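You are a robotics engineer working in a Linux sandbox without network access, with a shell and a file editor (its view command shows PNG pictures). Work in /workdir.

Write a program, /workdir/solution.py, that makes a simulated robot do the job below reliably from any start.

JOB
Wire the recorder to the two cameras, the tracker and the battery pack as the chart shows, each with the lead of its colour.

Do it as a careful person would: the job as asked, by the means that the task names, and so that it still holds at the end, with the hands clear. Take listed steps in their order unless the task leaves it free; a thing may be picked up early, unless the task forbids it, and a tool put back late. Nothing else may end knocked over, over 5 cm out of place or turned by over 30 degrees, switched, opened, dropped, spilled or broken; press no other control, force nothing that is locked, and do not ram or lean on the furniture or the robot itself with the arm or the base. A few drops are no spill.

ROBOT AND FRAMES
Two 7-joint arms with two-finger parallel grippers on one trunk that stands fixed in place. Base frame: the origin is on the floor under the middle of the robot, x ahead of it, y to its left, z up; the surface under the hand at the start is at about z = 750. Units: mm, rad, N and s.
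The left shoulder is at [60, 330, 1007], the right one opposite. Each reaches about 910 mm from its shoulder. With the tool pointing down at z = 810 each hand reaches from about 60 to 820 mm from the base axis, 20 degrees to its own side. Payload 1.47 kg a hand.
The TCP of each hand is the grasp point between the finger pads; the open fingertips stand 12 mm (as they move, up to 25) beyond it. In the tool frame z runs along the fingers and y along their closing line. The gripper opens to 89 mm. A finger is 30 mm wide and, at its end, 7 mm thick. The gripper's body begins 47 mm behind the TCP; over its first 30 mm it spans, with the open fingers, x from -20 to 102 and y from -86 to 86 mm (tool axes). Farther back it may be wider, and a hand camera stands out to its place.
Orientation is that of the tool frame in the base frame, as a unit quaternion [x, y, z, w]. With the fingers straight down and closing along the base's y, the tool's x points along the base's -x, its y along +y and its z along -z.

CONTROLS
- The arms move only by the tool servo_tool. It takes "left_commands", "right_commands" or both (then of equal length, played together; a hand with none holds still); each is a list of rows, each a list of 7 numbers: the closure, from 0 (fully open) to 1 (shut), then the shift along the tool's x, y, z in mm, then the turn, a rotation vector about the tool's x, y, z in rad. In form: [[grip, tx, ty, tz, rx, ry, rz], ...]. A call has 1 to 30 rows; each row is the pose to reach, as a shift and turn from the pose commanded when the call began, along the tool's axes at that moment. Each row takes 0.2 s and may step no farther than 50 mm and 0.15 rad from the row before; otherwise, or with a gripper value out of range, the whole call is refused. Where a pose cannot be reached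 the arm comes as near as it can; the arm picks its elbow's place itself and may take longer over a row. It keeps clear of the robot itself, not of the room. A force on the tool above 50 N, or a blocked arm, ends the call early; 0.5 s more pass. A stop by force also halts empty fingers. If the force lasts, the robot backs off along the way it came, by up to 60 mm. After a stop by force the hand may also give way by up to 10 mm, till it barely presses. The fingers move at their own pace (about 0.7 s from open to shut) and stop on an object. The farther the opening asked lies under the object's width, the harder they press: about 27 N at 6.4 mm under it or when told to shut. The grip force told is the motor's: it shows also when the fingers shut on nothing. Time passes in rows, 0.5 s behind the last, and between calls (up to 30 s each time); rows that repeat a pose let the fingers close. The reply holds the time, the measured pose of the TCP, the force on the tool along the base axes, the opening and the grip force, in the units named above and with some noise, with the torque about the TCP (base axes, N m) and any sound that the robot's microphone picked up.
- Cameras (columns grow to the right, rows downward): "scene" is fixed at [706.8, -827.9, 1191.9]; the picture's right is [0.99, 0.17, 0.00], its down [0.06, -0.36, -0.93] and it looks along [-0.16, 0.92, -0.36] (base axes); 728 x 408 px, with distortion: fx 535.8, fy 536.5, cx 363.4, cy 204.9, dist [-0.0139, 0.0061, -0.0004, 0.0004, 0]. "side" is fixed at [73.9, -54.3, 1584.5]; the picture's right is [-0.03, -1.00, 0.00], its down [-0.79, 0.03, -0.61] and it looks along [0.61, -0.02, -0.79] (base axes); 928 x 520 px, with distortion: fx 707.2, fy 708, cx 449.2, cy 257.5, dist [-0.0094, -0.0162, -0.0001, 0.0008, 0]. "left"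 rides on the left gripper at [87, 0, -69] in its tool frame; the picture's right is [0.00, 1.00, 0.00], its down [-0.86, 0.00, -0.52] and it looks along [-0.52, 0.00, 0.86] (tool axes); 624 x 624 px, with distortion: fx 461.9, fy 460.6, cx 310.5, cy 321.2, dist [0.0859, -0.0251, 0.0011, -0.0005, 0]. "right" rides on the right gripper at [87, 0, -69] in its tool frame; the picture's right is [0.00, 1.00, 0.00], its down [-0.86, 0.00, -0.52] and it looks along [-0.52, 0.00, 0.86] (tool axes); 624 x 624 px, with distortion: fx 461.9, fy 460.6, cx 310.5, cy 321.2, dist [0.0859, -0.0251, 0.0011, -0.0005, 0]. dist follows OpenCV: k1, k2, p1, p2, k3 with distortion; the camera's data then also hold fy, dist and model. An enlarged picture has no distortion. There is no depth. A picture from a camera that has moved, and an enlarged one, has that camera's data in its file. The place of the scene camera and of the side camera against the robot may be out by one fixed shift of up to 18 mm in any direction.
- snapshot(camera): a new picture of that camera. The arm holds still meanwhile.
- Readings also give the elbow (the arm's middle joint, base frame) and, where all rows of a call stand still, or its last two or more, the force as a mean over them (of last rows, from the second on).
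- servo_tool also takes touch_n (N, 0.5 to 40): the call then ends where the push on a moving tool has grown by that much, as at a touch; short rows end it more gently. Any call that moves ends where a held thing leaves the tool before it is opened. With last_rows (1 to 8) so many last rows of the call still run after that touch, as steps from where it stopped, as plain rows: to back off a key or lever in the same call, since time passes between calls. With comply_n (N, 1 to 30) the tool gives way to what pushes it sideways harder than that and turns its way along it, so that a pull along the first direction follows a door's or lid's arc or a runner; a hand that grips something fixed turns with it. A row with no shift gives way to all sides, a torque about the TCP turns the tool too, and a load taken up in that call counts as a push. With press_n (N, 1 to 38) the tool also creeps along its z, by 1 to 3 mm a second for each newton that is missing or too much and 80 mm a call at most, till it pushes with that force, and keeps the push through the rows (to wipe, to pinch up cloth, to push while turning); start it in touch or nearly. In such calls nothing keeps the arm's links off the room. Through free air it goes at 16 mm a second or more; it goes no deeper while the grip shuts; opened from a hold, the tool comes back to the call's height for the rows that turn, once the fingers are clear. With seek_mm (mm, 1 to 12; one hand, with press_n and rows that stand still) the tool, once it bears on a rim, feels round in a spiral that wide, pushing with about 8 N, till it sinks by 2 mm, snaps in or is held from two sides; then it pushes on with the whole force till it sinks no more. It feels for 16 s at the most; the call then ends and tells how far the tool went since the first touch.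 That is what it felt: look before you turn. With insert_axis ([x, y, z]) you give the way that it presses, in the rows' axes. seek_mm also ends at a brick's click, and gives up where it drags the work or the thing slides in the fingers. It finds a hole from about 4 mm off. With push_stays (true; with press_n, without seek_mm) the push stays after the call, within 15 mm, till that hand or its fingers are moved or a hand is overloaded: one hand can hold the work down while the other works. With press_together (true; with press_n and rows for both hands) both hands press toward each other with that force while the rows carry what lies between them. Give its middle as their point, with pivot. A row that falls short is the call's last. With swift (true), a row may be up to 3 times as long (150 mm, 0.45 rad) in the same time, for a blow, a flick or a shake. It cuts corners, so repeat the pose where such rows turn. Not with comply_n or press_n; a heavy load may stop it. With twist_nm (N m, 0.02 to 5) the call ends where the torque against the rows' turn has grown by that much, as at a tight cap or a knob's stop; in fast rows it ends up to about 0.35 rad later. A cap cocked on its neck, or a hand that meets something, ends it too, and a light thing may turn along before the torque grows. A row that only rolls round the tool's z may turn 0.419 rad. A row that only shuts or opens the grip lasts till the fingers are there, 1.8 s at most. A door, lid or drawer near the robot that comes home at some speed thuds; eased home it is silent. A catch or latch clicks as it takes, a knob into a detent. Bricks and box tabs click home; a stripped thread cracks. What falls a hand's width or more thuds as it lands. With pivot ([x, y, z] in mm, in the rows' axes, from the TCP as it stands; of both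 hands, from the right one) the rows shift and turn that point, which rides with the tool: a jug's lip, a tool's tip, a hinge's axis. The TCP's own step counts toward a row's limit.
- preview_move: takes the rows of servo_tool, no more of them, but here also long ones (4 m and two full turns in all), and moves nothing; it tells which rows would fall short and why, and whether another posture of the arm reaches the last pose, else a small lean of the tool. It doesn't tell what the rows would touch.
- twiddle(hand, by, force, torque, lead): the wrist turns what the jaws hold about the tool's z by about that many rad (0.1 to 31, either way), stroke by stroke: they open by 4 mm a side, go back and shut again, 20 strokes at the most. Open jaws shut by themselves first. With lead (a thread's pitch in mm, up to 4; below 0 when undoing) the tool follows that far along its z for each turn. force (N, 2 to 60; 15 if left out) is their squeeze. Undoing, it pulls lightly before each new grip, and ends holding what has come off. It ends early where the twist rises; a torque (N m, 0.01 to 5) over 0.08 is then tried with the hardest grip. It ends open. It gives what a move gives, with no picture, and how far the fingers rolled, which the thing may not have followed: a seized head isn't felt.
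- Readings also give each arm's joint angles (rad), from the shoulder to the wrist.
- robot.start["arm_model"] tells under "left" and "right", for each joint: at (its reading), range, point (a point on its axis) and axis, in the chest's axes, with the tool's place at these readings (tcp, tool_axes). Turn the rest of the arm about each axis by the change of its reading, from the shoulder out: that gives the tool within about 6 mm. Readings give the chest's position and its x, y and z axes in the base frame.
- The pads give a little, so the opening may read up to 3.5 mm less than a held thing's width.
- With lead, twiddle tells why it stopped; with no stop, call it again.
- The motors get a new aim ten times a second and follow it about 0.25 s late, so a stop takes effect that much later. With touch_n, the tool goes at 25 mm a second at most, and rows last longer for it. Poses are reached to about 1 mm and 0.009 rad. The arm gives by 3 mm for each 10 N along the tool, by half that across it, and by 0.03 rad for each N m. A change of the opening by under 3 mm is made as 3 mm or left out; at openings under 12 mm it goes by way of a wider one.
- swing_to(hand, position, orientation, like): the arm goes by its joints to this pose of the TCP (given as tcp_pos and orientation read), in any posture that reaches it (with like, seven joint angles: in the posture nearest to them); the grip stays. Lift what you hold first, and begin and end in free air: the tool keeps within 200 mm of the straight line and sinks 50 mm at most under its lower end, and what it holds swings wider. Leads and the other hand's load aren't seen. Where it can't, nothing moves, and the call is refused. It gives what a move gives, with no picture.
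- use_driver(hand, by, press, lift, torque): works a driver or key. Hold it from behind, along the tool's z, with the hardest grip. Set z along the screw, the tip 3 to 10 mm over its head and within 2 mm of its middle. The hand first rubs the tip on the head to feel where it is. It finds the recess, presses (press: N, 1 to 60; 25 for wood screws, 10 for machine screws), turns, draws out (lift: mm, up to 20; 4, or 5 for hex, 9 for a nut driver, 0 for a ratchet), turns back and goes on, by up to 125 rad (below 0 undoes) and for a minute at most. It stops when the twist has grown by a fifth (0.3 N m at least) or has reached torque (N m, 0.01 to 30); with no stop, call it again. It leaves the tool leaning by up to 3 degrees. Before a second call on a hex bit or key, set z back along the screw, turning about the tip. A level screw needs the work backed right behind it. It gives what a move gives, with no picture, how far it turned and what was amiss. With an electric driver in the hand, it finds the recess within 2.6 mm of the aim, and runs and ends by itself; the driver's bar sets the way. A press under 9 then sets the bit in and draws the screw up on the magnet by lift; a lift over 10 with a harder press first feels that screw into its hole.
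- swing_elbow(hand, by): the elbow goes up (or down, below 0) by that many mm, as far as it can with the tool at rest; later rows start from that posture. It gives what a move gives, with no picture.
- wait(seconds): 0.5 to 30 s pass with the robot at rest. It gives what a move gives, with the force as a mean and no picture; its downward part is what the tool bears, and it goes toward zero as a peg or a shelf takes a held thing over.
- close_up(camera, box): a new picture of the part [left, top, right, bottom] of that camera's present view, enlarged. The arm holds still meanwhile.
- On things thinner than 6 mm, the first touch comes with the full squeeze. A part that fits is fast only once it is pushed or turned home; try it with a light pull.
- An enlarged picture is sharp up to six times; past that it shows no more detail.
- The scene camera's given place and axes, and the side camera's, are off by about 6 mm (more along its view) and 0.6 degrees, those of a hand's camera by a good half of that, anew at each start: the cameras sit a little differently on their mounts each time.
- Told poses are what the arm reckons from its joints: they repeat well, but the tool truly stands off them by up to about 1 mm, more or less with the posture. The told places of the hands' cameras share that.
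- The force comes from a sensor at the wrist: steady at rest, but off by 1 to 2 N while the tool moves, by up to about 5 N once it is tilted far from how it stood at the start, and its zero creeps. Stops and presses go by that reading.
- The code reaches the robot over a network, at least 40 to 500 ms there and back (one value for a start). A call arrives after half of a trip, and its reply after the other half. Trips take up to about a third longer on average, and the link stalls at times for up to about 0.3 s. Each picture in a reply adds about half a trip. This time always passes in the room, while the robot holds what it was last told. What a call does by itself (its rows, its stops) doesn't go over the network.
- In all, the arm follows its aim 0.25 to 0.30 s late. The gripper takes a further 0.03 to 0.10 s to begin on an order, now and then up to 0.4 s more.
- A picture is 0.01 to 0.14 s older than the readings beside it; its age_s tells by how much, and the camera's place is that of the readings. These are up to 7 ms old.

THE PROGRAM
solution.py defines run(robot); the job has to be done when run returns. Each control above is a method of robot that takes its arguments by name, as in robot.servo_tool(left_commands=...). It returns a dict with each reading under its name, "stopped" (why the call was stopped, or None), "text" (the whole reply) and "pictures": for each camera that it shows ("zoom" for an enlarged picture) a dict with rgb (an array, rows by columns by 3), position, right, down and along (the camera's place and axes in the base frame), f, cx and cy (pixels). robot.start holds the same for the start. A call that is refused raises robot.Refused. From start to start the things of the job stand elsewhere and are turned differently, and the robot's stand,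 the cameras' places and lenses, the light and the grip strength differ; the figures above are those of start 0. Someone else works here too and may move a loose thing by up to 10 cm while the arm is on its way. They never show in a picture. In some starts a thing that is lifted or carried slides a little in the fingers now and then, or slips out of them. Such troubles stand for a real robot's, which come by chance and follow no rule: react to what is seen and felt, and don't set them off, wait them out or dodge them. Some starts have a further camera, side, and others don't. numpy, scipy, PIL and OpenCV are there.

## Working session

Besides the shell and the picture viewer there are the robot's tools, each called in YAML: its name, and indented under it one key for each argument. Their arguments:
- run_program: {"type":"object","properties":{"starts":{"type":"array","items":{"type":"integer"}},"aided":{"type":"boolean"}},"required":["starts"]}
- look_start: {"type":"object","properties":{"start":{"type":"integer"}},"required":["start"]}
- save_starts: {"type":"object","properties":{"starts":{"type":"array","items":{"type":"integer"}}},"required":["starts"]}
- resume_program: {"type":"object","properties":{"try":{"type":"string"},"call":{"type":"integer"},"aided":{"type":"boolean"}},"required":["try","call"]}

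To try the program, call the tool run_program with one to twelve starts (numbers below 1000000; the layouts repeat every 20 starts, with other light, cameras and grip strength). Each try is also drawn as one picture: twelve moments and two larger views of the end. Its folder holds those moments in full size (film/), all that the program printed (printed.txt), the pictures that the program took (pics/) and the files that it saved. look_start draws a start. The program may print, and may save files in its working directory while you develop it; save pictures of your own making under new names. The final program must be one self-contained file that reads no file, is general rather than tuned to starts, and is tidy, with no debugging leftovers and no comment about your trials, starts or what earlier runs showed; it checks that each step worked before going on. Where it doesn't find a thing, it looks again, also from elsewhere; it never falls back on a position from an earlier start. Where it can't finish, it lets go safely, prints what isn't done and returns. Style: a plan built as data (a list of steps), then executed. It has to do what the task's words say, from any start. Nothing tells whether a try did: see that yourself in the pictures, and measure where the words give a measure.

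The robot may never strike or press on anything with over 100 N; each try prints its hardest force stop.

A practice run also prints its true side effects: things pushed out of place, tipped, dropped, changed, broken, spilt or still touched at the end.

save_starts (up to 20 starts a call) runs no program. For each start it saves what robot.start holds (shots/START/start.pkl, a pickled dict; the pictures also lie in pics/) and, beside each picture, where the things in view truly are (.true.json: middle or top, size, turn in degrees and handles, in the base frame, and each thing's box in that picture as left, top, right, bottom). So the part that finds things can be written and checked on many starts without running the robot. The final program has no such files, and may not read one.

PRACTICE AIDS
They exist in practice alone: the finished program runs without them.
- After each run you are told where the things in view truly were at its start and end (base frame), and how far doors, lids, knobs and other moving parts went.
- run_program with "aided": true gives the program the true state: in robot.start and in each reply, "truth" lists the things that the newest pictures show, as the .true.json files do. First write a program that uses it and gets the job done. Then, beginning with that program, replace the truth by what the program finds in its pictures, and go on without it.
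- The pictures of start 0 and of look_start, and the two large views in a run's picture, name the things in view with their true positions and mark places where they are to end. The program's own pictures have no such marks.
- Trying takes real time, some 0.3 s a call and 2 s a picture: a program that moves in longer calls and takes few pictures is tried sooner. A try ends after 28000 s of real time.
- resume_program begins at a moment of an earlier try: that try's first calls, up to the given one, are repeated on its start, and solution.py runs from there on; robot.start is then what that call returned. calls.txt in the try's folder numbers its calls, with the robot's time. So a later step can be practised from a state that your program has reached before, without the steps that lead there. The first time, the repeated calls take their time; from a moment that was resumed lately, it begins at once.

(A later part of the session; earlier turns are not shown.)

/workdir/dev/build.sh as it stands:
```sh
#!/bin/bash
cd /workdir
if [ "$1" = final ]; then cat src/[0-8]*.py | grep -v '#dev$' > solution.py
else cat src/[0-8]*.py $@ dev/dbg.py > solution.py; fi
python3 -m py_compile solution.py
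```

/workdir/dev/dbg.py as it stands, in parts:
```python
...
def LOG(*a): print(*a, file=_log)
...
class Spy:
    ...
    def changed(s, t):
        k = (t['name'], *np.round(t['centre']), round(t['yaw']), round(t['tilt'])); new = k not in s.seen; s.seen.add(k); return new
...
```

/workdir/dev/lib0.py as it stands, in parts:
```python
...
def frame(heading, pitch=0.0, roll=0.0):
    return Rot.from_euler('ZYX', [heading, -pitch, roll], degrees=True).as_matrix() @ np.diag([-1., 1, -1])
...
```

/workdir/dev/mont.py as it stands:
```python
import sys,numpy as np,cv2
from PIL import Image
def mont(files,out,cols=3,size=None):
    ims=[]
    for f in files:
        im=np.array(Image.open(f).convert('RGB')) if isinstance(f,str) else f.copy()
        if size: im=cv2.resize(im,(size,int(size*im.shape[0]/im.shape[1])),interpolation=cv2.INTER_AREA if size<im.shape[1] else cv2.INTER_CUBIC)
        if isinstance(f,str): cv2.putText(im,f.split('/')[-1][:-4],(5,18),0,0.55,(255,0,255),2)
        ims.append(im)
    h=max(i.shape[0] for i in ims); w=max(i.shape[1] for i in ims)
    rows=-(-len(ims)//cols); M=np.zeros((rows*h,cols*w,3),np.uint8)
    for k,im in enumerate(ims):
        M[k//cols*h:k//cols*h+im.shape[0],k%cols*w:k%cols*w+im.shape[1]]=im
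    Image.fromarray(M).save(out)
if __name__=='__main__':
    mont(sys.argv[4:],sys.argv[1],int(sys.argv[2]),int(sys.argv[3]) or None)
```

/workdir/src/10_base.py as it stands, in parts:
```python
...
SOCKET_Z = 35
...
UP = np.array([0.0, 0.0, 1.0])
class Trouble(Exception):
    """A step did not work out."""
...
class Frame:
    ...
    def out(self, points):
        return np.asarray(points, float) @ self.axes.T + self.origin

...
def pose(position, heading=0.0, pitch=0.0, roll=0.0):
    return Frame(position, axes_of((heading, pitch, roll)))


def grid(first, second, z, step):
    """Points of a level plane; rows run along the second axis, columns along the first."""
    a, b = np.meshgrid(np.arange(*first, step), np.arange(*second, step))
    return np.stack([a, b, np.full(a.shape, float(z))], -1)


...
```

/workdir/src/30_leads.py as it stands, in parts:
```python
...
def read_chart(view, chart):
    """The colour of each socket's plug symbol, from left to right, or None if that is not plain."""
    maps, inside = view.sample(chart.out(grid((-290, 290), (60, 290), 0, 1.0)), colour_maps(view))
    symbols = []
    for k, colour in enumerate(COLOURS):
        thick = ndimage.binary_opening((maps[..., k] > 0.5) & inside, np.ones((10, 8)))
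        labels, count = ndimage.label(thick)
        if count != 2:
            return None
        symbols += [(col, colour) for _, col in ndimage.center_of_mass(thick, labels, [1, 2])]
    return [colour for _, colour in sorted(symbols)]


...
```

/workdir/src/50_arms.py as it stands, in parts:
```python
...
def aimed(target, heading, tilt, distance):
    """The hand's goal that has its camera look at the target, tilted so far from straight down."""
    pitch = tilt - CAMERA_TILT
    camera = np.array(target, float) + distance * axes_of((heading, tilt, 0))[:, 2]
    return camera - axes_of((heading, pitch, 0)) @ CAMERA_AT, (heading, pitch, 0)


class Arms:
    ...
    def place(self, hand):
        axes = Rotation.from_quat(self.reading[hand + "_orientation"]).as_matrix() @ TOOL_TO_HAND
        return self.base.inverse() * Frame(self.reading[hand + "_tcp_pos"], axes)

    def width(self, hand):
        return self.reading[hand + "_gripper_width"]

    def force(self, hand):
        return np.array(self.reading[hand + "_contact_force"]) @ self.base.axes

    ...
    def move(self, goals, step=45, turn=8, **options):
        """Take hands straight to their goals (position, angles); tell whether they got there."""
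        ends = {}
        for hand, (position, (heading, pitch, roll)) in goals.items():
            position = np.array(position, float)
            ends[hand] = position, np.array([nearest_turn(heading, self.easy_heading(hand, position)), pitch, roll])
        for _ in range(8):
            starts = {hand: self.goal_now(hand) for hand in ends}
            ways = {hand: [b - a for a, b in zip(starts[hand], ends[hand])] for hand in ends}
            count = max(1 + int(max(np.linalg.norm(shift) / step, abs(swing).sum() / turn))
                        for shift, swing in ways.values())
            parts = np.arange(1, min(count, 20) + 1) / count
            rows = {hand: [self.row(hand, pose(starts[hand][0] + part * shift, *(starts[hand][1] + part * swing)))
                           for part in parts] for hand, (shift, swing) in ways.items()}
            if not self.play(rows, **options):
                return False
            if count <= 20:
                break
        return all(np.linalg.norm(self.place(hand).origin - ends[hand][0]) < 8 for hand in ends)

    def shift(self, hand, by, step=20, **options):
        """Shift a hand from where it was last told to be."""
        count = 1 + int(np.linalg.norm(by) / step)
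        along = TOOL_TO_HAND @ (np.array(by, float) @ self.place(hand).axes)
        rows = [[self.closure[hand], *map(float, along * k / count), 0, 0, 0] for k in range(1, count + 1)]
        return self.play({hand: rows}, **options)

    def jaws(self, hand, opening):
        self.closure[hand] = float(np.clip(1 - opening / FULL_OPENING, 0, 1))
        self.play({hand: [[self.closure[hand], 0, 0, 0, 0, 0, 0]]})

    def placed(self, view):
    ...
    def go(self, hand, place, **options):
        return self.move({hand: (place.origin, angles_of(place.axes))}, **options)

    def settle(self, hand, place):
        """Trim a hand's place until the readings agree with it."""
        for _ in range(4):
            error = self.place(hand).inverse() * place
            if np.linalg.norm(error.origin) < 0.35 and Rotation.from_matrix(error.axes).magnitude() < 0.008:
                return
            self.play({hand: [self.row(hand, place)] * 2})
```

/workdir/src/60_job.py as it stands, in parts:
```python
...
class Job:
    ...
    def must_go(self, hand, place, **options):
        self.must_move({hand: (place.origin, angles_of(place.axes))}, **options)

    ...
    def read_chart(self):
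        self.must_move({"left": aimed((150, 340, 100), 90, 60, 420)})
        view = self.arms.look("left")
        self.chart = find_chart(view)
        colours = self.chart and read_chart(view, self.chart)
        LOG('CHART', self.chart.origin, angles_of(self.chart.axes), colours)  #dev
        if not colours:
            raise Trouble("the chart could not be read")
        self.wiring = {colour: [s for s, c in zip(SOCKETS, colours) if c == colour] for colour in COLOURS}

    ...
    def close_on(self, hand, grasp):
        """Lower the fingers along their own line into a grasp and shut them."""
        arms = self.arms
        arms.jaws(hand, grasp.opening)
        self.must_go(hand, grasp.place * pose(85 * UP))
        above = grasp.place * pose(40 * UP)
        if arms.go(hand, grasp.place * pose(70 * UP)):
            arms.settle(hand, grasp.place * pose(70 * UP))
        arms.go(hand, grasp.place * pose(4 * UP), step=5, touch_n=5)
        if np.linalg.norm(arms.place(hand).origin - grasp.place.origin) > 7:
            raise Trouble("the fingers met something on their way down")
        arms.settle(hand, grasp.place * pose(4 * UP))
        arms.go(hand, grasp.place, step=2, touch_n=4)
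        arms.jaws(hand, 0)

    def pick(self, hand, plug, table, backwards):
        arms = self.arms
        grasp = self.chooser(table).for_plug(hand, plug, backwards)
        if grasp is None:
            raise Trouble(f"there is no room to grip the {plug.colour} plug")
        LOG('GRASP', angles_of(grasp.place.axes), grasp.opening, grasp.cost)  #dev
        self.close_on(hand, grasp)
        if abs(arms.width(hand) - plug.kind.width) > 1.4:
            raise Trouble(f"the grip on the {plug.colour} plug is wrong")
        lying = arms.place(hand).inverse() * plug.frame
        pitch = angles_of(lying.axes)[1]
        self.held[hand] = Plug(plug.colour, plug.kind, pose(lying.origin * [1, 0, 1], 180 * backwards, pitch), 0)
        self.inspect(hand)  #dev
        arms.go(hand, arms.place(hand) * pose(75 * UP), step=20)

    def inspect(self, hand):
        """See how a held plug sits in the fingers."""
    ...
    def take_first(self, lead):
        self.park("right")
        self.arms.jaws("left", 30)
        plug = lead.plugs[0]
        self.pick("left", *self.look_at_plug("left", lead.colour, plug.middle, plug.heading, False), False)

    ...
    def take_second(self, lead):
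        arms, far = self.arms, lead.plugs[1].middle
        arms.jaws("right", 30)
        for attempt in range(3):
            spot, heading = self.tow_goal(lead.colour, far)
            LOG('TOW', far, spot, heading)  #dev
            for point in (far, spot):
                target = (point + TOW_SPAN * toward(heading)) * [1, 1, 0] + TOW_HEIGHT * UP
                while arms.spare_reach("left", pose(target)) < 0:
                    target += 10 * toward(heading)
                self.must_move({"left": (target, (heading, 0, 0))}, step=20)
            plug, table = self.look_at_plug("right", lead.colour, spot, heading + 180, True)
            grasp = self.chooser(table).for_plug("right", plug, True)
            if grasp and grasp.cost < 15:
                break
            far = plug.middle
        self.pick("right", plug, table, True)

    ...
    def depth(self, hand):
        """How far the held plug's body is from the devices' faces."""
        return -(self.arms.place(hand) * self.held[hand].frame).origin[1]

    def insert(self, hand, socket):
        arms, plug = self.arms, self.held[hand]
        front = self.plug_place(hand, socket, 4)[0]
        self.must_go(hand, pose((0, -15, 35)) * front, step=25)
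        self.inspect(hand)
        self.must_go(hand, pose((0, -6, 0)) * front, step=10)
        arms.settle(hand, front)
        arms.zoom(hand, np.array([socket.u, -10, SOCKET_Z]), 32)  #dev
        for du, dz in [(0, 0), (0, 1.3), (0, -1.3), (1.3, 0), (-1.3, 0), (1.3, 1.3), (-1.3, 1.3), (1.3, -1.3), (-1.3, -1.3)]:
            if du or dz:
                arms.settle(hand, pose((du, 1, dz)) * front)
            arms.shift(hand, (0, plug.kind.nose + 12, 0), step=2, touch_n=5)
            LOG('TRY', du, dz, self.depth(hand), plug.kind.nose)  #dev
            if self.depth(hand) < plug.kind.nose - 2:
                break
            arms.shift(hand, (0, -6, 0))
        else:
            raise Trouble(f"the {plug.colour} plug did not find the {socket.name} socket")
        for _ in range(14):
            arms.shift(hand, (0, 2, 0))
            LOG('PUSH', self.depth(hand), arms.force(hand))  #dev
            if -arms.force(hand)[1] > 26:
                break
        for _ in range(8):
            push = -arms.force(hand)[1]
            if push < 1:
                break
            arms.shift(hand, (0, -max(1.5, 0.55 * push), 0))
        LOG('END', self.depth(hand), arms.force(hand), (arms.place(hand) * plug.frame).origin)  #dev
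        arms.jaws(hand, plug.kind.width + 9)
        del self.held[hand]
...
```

```bash
cd /workdir; grep -E "CAL|CHART" runs/010_start3/log.txt; grep -v '^     T $' runs/010_start8/log.txt | sed -n '28,118p' | sed -E 's/ e\[[^]]*\]//g; s/ q\[[^]]*\]//g; s/<must_move//; s/<must_go//' | cut -c1-230
```

```text
CAL [399.61  23.79 750.37] -44.855210938850334 {'left': array([-2.33,  1.92,  2.98, -0.25,  0.  , -0.09]), 'right': array([-0.25,  1.24, -3.65,  0.03,  0.04,  0.06])} 0.3738460799145287 25
CHART [190. 266.   0.] [ 0. -0. 63.] None
CAL [399.4   24.25 750.41] -44.95738366970038 {'left': array([ 0.7 ,  3.19, -2.04, -0.07, -0.37, -0.09]), 'right': array([-0.39,  1.19,  7.02, -0.32, -0.34,  0.03])} 0.2072858498856931 25
44s 27 move<read_chart  | L [149.4 86.2 292.1] [90.4 29.0 -0.2] F[-0.2 -0.1 -0.5] w88.9
28 look<read_chart {'camera': 'left'}
CHART [190. 312.   0.] [ 0. -0. 63.] ['yellow', 'blue', 'yellow', 'red', 'blue', 'green', 'red', 'green']
50s 29 move<survey  | L [109.3 89.8 255.4] [-150.0 -11.1 0.2] F[-0.1 -0.0 0.1] w88.9
52s 30 move<survey  | L [90.1 91.1 236.2] [-89.9 -31.1 -0.2] F[-0.1 -0.1 -0.4] w88.9
56s 31 move<survey  | R [390.5 91.2 236.4] [-90.0 -31.0 -0.1] F[-0.6 0.3 0.1] w88.9
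32 look<survey {'camera': 'left'}
33 look<survey {'camera': 'right'}
LEAD red [('USB-A', array([ 82., 122.,   6.]), 172, np.float64(0.06)), ('USB-C', array([460.,  71.,   5.]), -8, np.float64(0.1))] 0
LEAD green [('barrel', array([ -4., 176.,   6.]), 177, np.float64(0.09)), ('barrel', array([378., 159.,   6.]), -2, np.float64(0.09))] 0
LEAD blue [('USB-C', array([114., 264.,   5.]), 170, np.float64(0.12)), ('USB-A', array([490., 195.,   6.]), -10, np.float64(0.13))] 7
LEAD yellow [('network', array([-19., 262.,   7.]), 170, np.float64(0.1)), ('network', array([361., 241.,   7.]), 6, np.float64(0.09))] 0
EFFORT red (array([172.31,  -0.  ,   0.  ]), 28, np.float64(-8.4))
EFFORT green (array([176.81,  -0.  ,   0.  ]), 24, np.float64(-7.199999999999999))
EFFORT blue (array([169.6,  -0. ,   0. ]), 25, np.float64(40.5))
EFFORT yellow (array([169.57,  -0.  ,   0.  ]), 27, np.float64(-8.1))
67s 34 move<park  | R [469.0 -49.2 240.8] [-169.7 -0.1 -0.0] F[0.1 0.0 -0.1] w88.9
69s 35 jaws<take_first  | L [90.1 91.1 236.2] [-90.0 -31.1 -0.3] F[-0.2 -0.1 -0.6] w29.6
73s 36 move  | L [82.2 122.0 135.1] [172.2 0.0 0.3] F[0.1 -0.1 0.0] w29.6
74s 37 rest<look_at_plug<take_first {'seconds': 0.5} | L [82.2 121.7 135.3] [172.2 -0.2 0.3] F[-0.1 -0.1 0.1] w29.6 | R [469.4 -49.3 240.6] [-169.6 -0.1 -0.0] F[0.0 0.0 0.1] w88.9
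38 look<look_at_plug<take_first {'camera': 'left'}
SEEN red USB-A False [ 83.45 121.92   5.5 ] 172.40654908751458 0.07801005901890341
GRASP [172.41  -0.     0.  ] 28 -8.4
77s 39 jaws<close_on<pick  | L [82.2 121.6 135.3] [172.2 0.0 0.3] F[-0.2 -0.2 0.1] w29.6
78s 40 move  | L [88.9 122.3 111.7] [172.8 0.1 -0.1] F[-0.4 -0.1 -0.1] w29.6
79s 41 move<go<close_on  | L [89.0 121.2 96.7] [172.2 0.1 -0.1] F[0.3 0.1 0.6] w29.6
80s 42 settle<close_on<pick  | L [88.7 121.3 95.9] [172.2 0.2 -0.2] F[0.0 -0.3 0.2] w29.6
81s 43 settle<close_on<pick  | L [88.7 121.3 96.0] [172.7 -0.0 0.4] F[-0.1 -0.1 0.1] w29.6
85s 44 move<go<close_on {'touch_n': 5} | L [89.0 121.3 30.3] [172.8 -0.2 -0.4] F[-0.1 -0.1 0.1] w29.6
86s 45 settle<close_on<pick  | L [89.1 121.6 30.7] [172.2 -0.2 0.3] F[-0.2 -0.1 0.1] w29.6
87s 46 settle<close_on<pick  | L [89.2 121.5 30.6] [172.7 0.2 -0.2] F[-0.1 -0.1 0.2] w29.6
88s 47 settle<close_on<pick  | L [88.2 121.2 29.5] [172.2 0.2 -0.2] F[0.1 -0.1 0.1] w29.6
89s 48 settle<close_on<pick  | L [89.4 121.3 31.2] [172.5 -0.2 0.2] F[0.1 0.0 0.0] w29.6
90s 49 move<go<close_on {'touch_n': 4} | L [88.0 121.1 25.7] [172.5 -0.2 0.3] F[0.0 -0.1 0.1] w29.6
92s 50 jaws<close_on<pick  | L [88.2 121.7 25.8] [172.5 -0.0 0.0] F[-0.1 0.1 0.1] w16.8
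51 zoom<inspect<pick {'camera': 'left', 'box': [196, 315, 425, 544]}
     T r [82.7 122.0 6.0] 172 t90
INHAND left USB-A [ 19.29   0.   -19.89] [ 0. -0.  0.] -> [ 12.73  -0.11 -14.12] [-0.62  2.95  0.02] 0.33992568416887964
96s 52 move<go<pick  | L [88.4 120.8 99.9] [172.5 0.1 0.1] F[0.1 -0.1 -0.6] w16.8
97s 53 jaws<take_second  | R [469.4 -49.3 240.6] [-169.6 -0.1 -0.0] F[0.1 0.1 -0.1] w29.6
TOW [459.95  71.16   5.  ] [365.98 105.36   5.  ] 160
100s 54 move<take_second  | L [167.7 177.7 210.0] [160.0 -0.0 0.3] F[-0.2 0.1 -0.4] w16.8
101s 55 move<take_second  | L [75.6 211.2 211.2] [159.9 0.2 -0.0] F[0.1 -0.1 0.2] w16.8
103s 56 move  | R [362.3 97.5 134.6] [159.7 -0.1 0.1] F[0.1 -0.4 -0.1] w29.6
104s 57 rest<look_at_plug<take_second {'seconds': 0.5} | L [75.5 211.3 211.1] [159.9 0.2 -0.0] F[0.1 0.1 -0.1] w16.8 | R [361.5 97.5 135.1] [159.7 -0.0 0.0] F[0.1 0.0 -0.1] w29.6
58 look<look_at_plug<take_second {'camera': 'right'}
     T r [69.9 212.5 191.0] 160 t90; r [365.5 105.0 5.0] 338 t89
SEEN red USB-C False [365.67 104.51   5.  ] -22.040631053012145 0.07174484450708632
GRASP [157.96  -8.     0.  ] 25 -2.7
107s 59 jaws<close_on<pick  | R [361.5 97.5 135.0] [159.7 -0.0 0.0] F[0.2 -0.1 0.1] w24.6
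108s 60 move  | R [347.7 111.8 113.0] [158.0 -7.9 0.1] F[0.1 0.2 -0.2] w24.6
109s 61 move<go<close_on  | R [350.2 112.1 97.1] [158.1 -7.8 0.1] F[0.1 -0.1 -0.1] w24.6
110s 62 settle<close_on<pick  | R [350.1 110.4 97.7] [157.9 -8.1 -0.2] F[0.3 0.0 -0.2] w24.6
111s 63 settle<close_on<pick  | R [349.7 111.3 97.6] [157.9 -8.2 -0.3] F[0.4 -0.1 -0.2] w24.6
114s 64 move<go<close_on {'touch_n': 5} | R [358.2 107.3 31.2] [158.0 -7.8 0.1] F[0.3 0.0 -0.2] w24.6
116s 65 settle<close_on<pick  | R [358.4 107.8 32.8] [158.0 -8.2 0.3] F[0.3 0.0 -0.2] w24.6
117s 66 settle<close_on<pick  | R [359.1 108.3 31.9] [158.5 -7.8 0.1] F[0.4 0.0 -0.2] w24.6
118s 67 settle<close_on<pick  | R [358.5 107.2 31.7] [157.9 -8.2 -0.3] F[0.3 -0.1 -0.3] w24.6
119s 68 settle<close_on<pick  | R [358.2 108.0 32.1] [158.0 -7.8 0.1] F[0.3 0.0 -0.3] w24.6
120s 69 move<go<close_on {'touch_n': 4} | R [359.5 107.3 28.8] [157.9 -8.2 0.1] F[0.6 -0.1 -0.3] w24.6
121s 70 jaws<close_on<pick  | R [359.1 107.6 28.7] [157.9 -8.2 0.1] F[0.3 0.1 -0.2] w14.0
71 zoom<inspect<pick {'camera': 'right', 'box': [186, 268, 440, 522]}
INHAND right USB-C [-19.56   0.   -26.34] [180.    -8.18   0.  ] -> [-22.6   -0.72 -25.02] [179.7  -11.49  -0.05] 0.2614099643867236
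124s 72 move<go<pick  | R [349.7 110.8 102.7] [157.9 -8.2 0.2] F[0.6 -0.2 -1.0] w14.0
126s 73 move<carry  | L [43.5 191.1 221.0] [159.9 -0.1 -0.3] F[-0.5 -0.1 0.1] w16.8 | R [334.0 84.9 221.5] [159.9 -0.2 -0.1] F[-0.1 -0.2 -0.3] w14.0
129s 74 move<carry  | L [65.2 -68.4 220.4] [-179.8 -0.1 -0.0] F[-0.1 0.4 -0.1] w16.8 | R [374.5 -68.9 218.6] [180.0 -0.0 0.0] F[-0.1 0.1 -0.3] w14.0
133s 75 move<carry  | L [100.3 -71.2 160.8] [89.8 -0.1 0.0] F[-0.4 0.1 -0.1] w17.2 | R [340.1 -69.9 161.4] [-90.0 0.2 -0.2] F[0.1 0.0 -0.4] w14.0
135s 76 move<carry  | L [204.9 -59.0 110.3] [89.9 -0.1 -0.1] F[-0.4 0.4 0.2] w17.2 | R [445.6 -59.3 120.2] [-90.0 -0.4 -0.1] F[-0.3 0.3 -0.3] w14.0
136s 77 move  | L [204.8 -47.2 89.7] [90.4 0.1 -0.0] F[0.1 0.1 0.0] w17.2
78 zoom<inspect<insert {'camera': 'left', 'box': [196, 315, 425, 544]}
     T r [205.0 -41.4 69.0] 91 t90; r [445.4 -55.5 95.0] 90 t82
INHAND left USB-A [ 19.29   0.   -19.89] [ 0. -0.  0.] -> [ 12.69   0.17 -15.44] [ 0.93 -9.22  0.08] 0.2520674998200005
138s 79 move  | L [205.1 -38.7 55.5] [89.9 0.0 0.1] F[-0.1 0.3 0.1] w17.2
140s 80 settle<insert  | L [205.2 -31.5 55.4] [89.9 0.0 0.1] F[0.1 -0.1 0.0] w17.2
141s 81 settle<insert  | L [205.6 -32.7 55.7] [89.9 0.0 0.1] F[-0.3 -0.0 -0.1] w17.2
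142s 82 settle<insert  | L [204.5 -31.7 55.1] [90.4 -0.4 -0.1] F[-0.1 0.2 0.0] w17.2
143s 83 settle<insert  | L [204.9 -32.1 54.9] [89.9 0.1 0.1] F[-0.1 0.1 0.1] w17.2
84 zoom<insert {'camera': 'left', 'box': [205, 370, 415, 579]}
     T r [204.3 -26.5 35.0] 90 t90
145s 85 shift<insert {'touch_n': 5} | L [205.3 -26.6 56.4] [89.7 -0.3 -0.0] F[0.2 -1.5 0.4] w17.2 || stopped in row 7 (left hand): the force on the tool changed by as much as was asked; the commanded pose now lies on the row's lin
TRY 0 0 7.644832295530964 9
146s 86 shift<insert  | L [204.9 -32.8 55.2] [89.7 0.2 -0.1] F[0.0 -0.1 0.1] w17.2
148s 87 settle<insert  | L [205.1 -30.1 56.2] [90.3 0.2 -0.1] F[-0.1 0.1 -0.3] w17.2
149s 88 settle<insert  | L [205.1 -31.5 56.9] [89.8 -0.1 0.3] F[0.1 -0.1 0.2] w17.2
150s 89 settle<insert  | L [204.8 -30.6 56.3] [90.3 0.2 -0.1] F[-0.1 -0.1 -0.2] w17.2
151s 90 settle<insert  | L [205.8 -31.4 57.4] [90.3 -0.2 -0.3] F[0.0 0.0 -0.2] w17.2
153s 91 shift<insert {'touch_n': 5} | L [205.4 -26.2 56.5] [90.0 -0.6 -0.1] F[-0.3 -1.7 -0.3] w16.8 || stopped in row 7 (left hand): the force on the tool changed by as much as was asked; the commanded pose now lies on the row's l
TRY 0 1.3 7.3955568169765655 9
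154s 92 shift<insert  | L [204.9 -32.0 56.6] [90.0 -0.4 -0.1] F[0.0 0.0 0.0] w16.8
155s 93 settle<insert  | L [204.4 -31.2 53.3] [90.1 -0.1 0.0] F[0.0 -0.3 0.0] w16.8
```

```bash
cd /workdir; ls runs/010_start8/pics | grep png | tail -12 | tr '\n' ' '; python3 dev/mont.py v/a.png 4 480 $(ls runs/010_start8/pics/*.png | tail -7) $(ls runs/010_start3/pics/*.png | tail -1)
```

```text
025_left.png 029_left.png 032_left.png 035_left.png 041_left.png 042_right.png 049_left.png 065_zoom.png 074_right.png 090_zoom.png 098_zoom.png 105_zoom.png 
```

View /workdir/v/a.png

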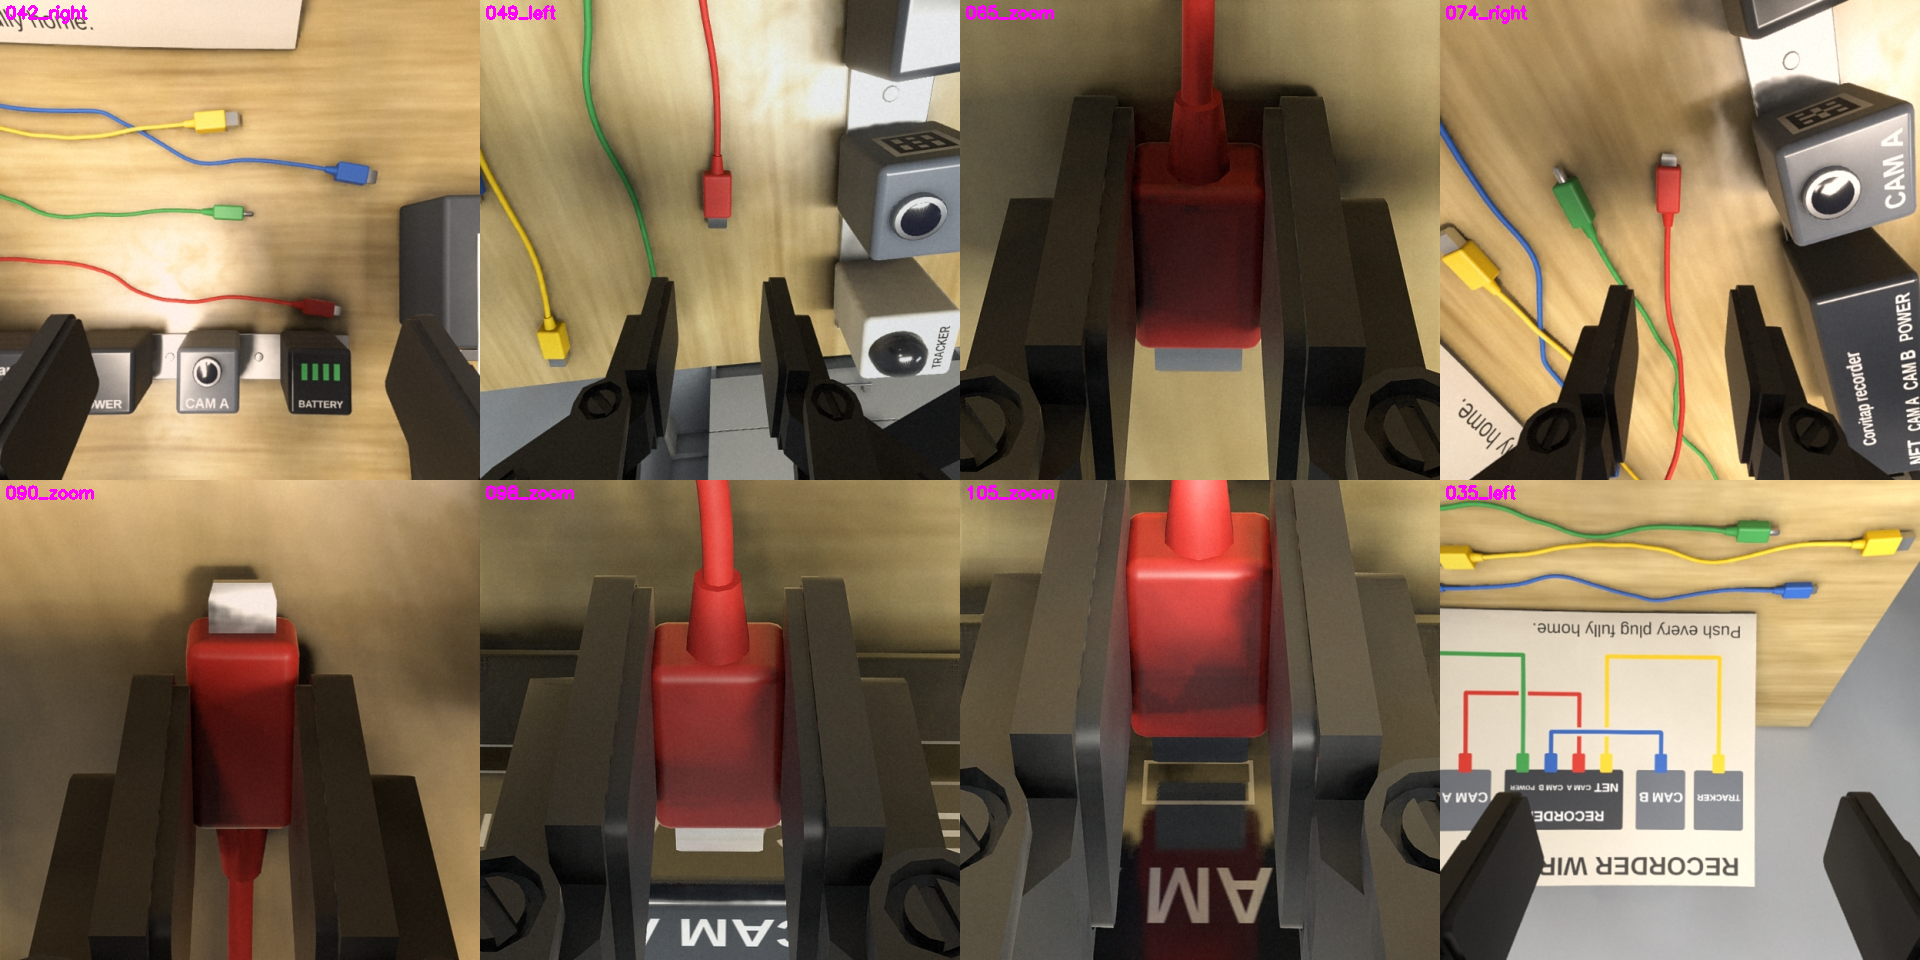

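```bash
cd /workdir; grep -E -B1 "TRY" runs/010_start8/log.txt | grep -v '^--' | sed -E 's/ e\[[^]]*\]//g; s/ q\[[^]]*\]//g' | cut -c1-130; grep -m1 "stopped in row" runs/010_start8/log.txt | sed 's/.*||//'; cat runs/010_start8/pics/105_zoom.json; python3 -c "
from PIL import Image; print(Image.open('runs/010_start8/pics/105_zoom.png').size)"; grep -E "^(133|135)s" runs/010_start8/log.txt
```

```text
145s 85 shift<insert {'touch_n': 5} | L [205.3 -26.6 56.4] [89.7 -0.3 -0.0] F[0.2 -1.5 0.4] w17.2 || stopped in row 7 (left hand):
TRY 0 0 7.644832295530964 9
153s 91 shift<insert {'touch_n': 5} | L [205.4 -26.2 56.5] [90.0 -0.6 -0.1] F[-0.3 -1.7 -0.3] w16.8 || stopped in row 7 (left hand
TRY 0 1.3 7.3955568169765655 9
160s 97 shift<insert {'touch_n': 5} | L [204.8 -28.3 53.3] [90.0 -0.4 0.2] F[0.1 -1.1 -0.4] w16.8 || stopped in row 6 (left hand):
TRY 0 -1.3 9.39959310675933 9
167s 103 shift<insert {'touch_n': 5} | L [206.2 -28.1 55.6] [90.3 -0.3 -0.4] F[0.1 -0.4 1.2] w16.8 || stopped in row 4 (left hand)
TRY 1.3 0 9.209555365320686 9
176s 109 shift<insert {'touch_n': 5} | L [204.4 -26.9 55.7] [89.7 -0.2 0.1] F[-0.6 -1.8 -0.2] w16.8 || stopped in row 7 (left hand
TRY -1.3 0 7.911518110540669 9
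182s 113 shift<insert {'touch_n': 5} | L [205.3 -26.5 55.9] [89.8 -0.1 0.0] F[0.3 -1.1 -2.0] w16.8 || stopped in row 7 (left hand)
TRY 1.3 1.3 7.5216456435574806 9
189s 119 shift<insert {'touch_n': 5} | L [203.9 -28.1 56.2] [89.8 -0.0 0.0] F[0.4 -0.6 -0.4] w16.8 || stopped in row 5 (left hand)
TRY -1.3 1.3 9.110254824961416 9
196s 125 shift<insert {'touch_n': 5} | L [206.3 -28.1 53.9] [89.6 -0.4 0.0] F[0.1 -0.8 -0.2] w16.8 || stopped in row 6 (left hand)
TRY 1.3 -1.3 9.167640916567006 9
203s 131 shift<insert {'touch_n': 5} | L [204.1 -28.1 53.3] [89.6 -0.4 0.0] F[0.3 -1.0 -0.1] w16.8 || stopped in row 6 (left hand)
TRY -1.3 -1.3 9.166063088656028 9
 stopped in row 7 (left hand): the force on the tool changed by as much as was asked; the commanded pose now lies on the row's line, as far along as the tool got
{"position": [459.9, -204.9, 873.4], "right": [-0.7069, 0.7073, 0.0021], "down": [0.6054, 0.6035, 0.5189], "along": [0.3657, 0.368, -0.8548], "f": 1380.2, "cx": 313.3, "cy": -137.6, "age_s": 0.127}(624, 624)
133s 75 move<must_move<carry  | L [100.3 -71.2 160.8] [89.8 -0.1 0.0] F[-0.4 0.1 -0.1] w17.2 q[1.0 -1.5] e[-310 -53 515] | R [340.1 -69.9 161.4] [-90.0 0.2 -0.2] F[0.1 0.0 -0.4] w14.0 q[1.1 -0.9] e[33 -340 513]
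135s 76 move<must_move<carry  | L [204.9 -59.0 110.3] [89.9 -0.1 -0.1] F[-0.4 0.4 0.2] w17.2 q[1.1 -1.6] e[-216 -58 429] | R [445.6 -59.3 120.2] [-90.0 -0.4 -0.1] F[-0.3 0.3 -0.3] w14.0 q[1.1 -1.1] e[96 -285 455]
```

```bash
cd /workdir; python3 - <<'EOF'
s=open('src/50_arms.py').read()
old=s[s.index('    def settle('):]
new='''    def settle(self, hand, point, target):
        """Trim a hand until a point that rides with it is in line with the target, seen along v."""
        for _ in range(4):
            error = target - self.place(hand).out(point)
            if np.hypot(error[0], error[2]) < 0.35:
                return
            self.shift(hand, 0.7 * error * [1, 0, 1])


'''
s=s.replace(old,new)
s=s.replace('''    def jaws(self, hand, opening):
        self.closure''','''    def jaws(self, hand, opening):
        if opening and abs(opening - self.width(hand)) < 0.8:
            return
        self.closure''')
open('src/50_arms.py','w').write(s)
s=open('src/30_leads.py').read()
s=s.replace("grid((-290, 290), (60, 290), 0, 1.0)","grid((-350, 350), (60, 290), 0, 1.0)")
open('src/30_leads.py','w').write(s)
s=open('src/60_job.py').read()
s=s.replace("aimed((150, 340, 100), 90, 60, 420)","aimed((220, 370, 150), 75, 65, 480)")
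old=s[s.index('        self.must_go(hand, grasp.place * pose(85'):s.index('        arms.jaws(hand, 0)')]
new='''        self.must_go(hand, grasp.place * pose(75 * UP))
        arms.go(hand, grasp.place * pose(5 * UP), step=5, touch_n=5)
        if np.linalg.norm(arms.place(hand).origin - grasp.place.origin) > 8:
            raise Trouble("the fingers met something on their way down")
        arms.go(hand, grasp.place, step=2, touch_n=4)
'''
s=s.replace(old,new)
s=s.replace('''        self.inspect(hand)  #dev
        arms.go(hand, arms.place(hand) * pose(75 * UP), step=20)''','''        arms.go(hand, arms.place(hand) * pose(75 * UP), step=20)
        self.inspect(hand)''')
s=s.replace('''        self.arms.jaws("left", 30)
''','''        self.arms.jaws("left", 35)
''').replace('arms.jaws("right", 30)','arms.jaws("right", 35)')
old=s[s.index('        self.must_go(hand, pose((0, -6, 0)) * front'):s.index('        for _ in range(8):\n            push')]
new='''        self.must_go(hand, pose((0, -6, 0)) * front, step=10)
        arms.go(hand, front, step=10)
        tip = plug.frame.out([plug.kind.nose, 0, 0])
        for du, dz in [(0, 0), (0, 1.3), (0, -1.3), (1.3, 0), (-1.3, 0), (1.3, 1.3), (-1.3, 1.3), (1.3, -1.3), (-1.3, -1.3)]:
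            arms.settle(hand, tip, np.array([socket.u + du, 0, SOCKET_Z + dz]))
            arms.shift(hand, (0, plug.kind.nose + 12, 0), step=2, touch_n=4)
            LOG('TRY', du, dz, self.depth(hand), plug.kind.nose, arms.place(hand).out(tip))  #dev
            for _ in range(20):
                arms.shift(hand, (0, 2.5, 0))
                LOG('PUSH', round(self.depth(hand), 2), arms.force(hand), 'snap' in arms.reading['text'])  #dev
                if -arms.force(hand)[1] > 25:
                    break
            if self.depth(hand) < plug.kind.nose - 2.5:
                break
            arms.shift(hand, (0, -22, 0))
        else:
            raise Trouble(f"the {plug.colour} plug did not find the {socket.name} socket")
'''
s=s.replace(old,new)
open('src/60_job.py','w').write(s)
EOF
cat > dev/lg.sh <<'EOF'
grep -v '^     T $' $1/log.txt | sed -E 's/ e\[[^]]*\]//g; s/ q\[[^]]*\]//g; s/<must_move//; s/<must_go//; s/np.float64//g; s/array//g; s/ +/ /g; s/the force on the tool changed.*/touch/; s/([0-9]\.[0-9]{2})[0-9]+/\1/g' | cut -c1-${2:-200}
EOF
chmod +x dev/lg.sh; dev/build.sh
```

```text
(no output)
```

run_program:
  starts: [8,3]
  aided: true

```text
start 8: the program ran to its end; ended at 562 s after 375 calls; force stops 0; side effects: none; picture: runs/011_start8/film.png
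truly, at the start (base frame, mm): yellow lead middle [691.0, 74.0, 753.0]; yellow plug middle [827.0, -62.0, 757.0], turned -130.0 degrees; yellow plug middle [570.0, 225.0, 757.0], turned 35.0 degrees; red lead middle [660.0, -100.0, 752.0]; red plug middle [544.0, 52.0, 755.0], turned 37.0 degrees; red plug middle [775.0, -250.0, 755.0], turned -143.0 degrees; blue lead middle [775.0, -28.0, 752.0]; blue plug middle [883.0, -185.0, 755.0], turned -145.0 degrees; blue plug middle [668.0, 129.0, 755.0], turned 35.0 degrees; green lead middle [650.0, 10.0, 752.0]; green plug middle [522.0, 151.0, 756.0], turned 42.0 degrees; green plug middle [779.0, -131.0, 756.0], turned -138.0 degrees
truly, at the end (base frame, mm): yellow lead middle [385.0, -116.0, 766.0]; yellow plug middle [507.0, -101.0, 785.0], turned -45.0 degrees; yellow plug middle [391.0, 16.0, 786.0], turned -45.0 degrees; red lead middle [528.0, -259.0, 766.0]; red plug middle [534.0, -131.0, 786.0], turned -45.0 degrees; red plug middle [647.0, -245.0, 786.0], turned -45.0 degrees; blue lead middle [443.0, -175.0, 768.0]; blue plug middle [562.0, -159.0, 785.0], turned -45.0 degrees; blue plug middle [449.0, -47.0, 786.0], turned -45.0 degrees; green lead middle [586.0, -317.0, 768.0]; green plug middle [591.0, -187.0, 786.0], turned -45.0 degrees; green plug middle [708.0, -304.0, 786.0], turned -45.0 degrees; shipping label middle [877.0, -340.0, 825.0], turned -45.0 degrees; camera box middle [785.0, -439.0, 771.0], turned -41.0 degrees; label feeder middle [895.0, -321.0, 787.0], turned -45.0 degrees; return carton left bottom flap middle [905.0, -594.0, 759.0], turned to 0.0 degrees (shut 90.0, open 0.0)
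truly, parts that move: return carton left wall turns from 90 (shut) to 0 (open) degrees: 2 at the start, 2 to 2 on the way, 2 at the end; return carton left bottom flap turns from 90 (shut) to 0 (open) degrees: 0 at the start, 0 to 0 on the way, 0 at the end
real 1059 calls 375

start 3: the program ran to its end; ended at 594 s after 366 calls; force stops 0; side effects: none; picture: runs/011_start3/film.png
truly, at the start (base frame, mm): yellow lead middle [652.0, 42.0, 753.0]; yellow plug middle [794.0, -88.0, 757.0], turned -132.0 degrees; yellow plug middle [509.0, 171.0, 757.0], turned 48.0 degrees; red lead middle [605.0, -61.0, 752.0]; red plug middle [489.0, 90.0, 755.0], turned 38.0 degrees; red plug middle [722.0, -210.0, 755.0], turned -142.0 degrees; blue lead middle [722.0, 33.0, 752.0]; blue plug middle [859.0, -100.0, 755.0], turned -134.0 degrees; blue plug middle [586.0, 165.0, 755.0], turned 46.0 degrees; green lead middle [715.0, -55.0, 752.0]; green plug middle [582.0, 82.0, 756.0], turned 44.0 degrees; green plug middle [850.0, -190.0, 756.0], turned -136.0 degrees
truly, at the end (base frame, mm): yellow lead middle [385.0, -116.0, 766.0]; yellow plug middle [507.0, -101.0, 785.0], turned -45.0 degrees; yellow plug middle [391.0, 16.0, 786.0], turned -45.0 degrees; red lead middle [527.0, -266.0, 759.0]; red plug middle [534.0, -131.0, 786.0], turned -45.0 degrees; red plug middle [652.0, -269.0, 755.0], turned -49.0 degrees; blue lead middle [443.0, -174.0, 767.0]; blue plug middle [562.0, -159.0, 785.0], turned -45.0 degrees; blue plug middle [448.0, -47.0, 786.0], turned -45.0 degrees; green lead middle [587.0, -318.0, 767.0]; green plug middle [591.0, -187.0, 786.0], turned -45.0 degrees; green plug middle [708.0, -304.0, 786.0],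 turned -45.0 degrees; shipping label middle [877.0, -339.0, 825.0], turned -45.0 degrees; camera box middle [785.0, -438.0, 771.0], turned -41.0 degrees; label feeder middle [895.0, -321.0, 787.0], turned -45.0 degrees; return carton left bottom flap middle [905.0, -594.0, 759.0], turned to 0.0 degrees (shut 90.0, open 0.0)
truly, parts that move: return carton left wall turns from 90 (shut) to 0 (open) degrees: 2 at the start, 2 to 2 on the way, 2 at the end; return carton left bottom flap turns from 90 (shut) to 0 (open) degrees: 0 at the start, 0 to 0 on the way, 0 at the end
real 1075 calls 366
```

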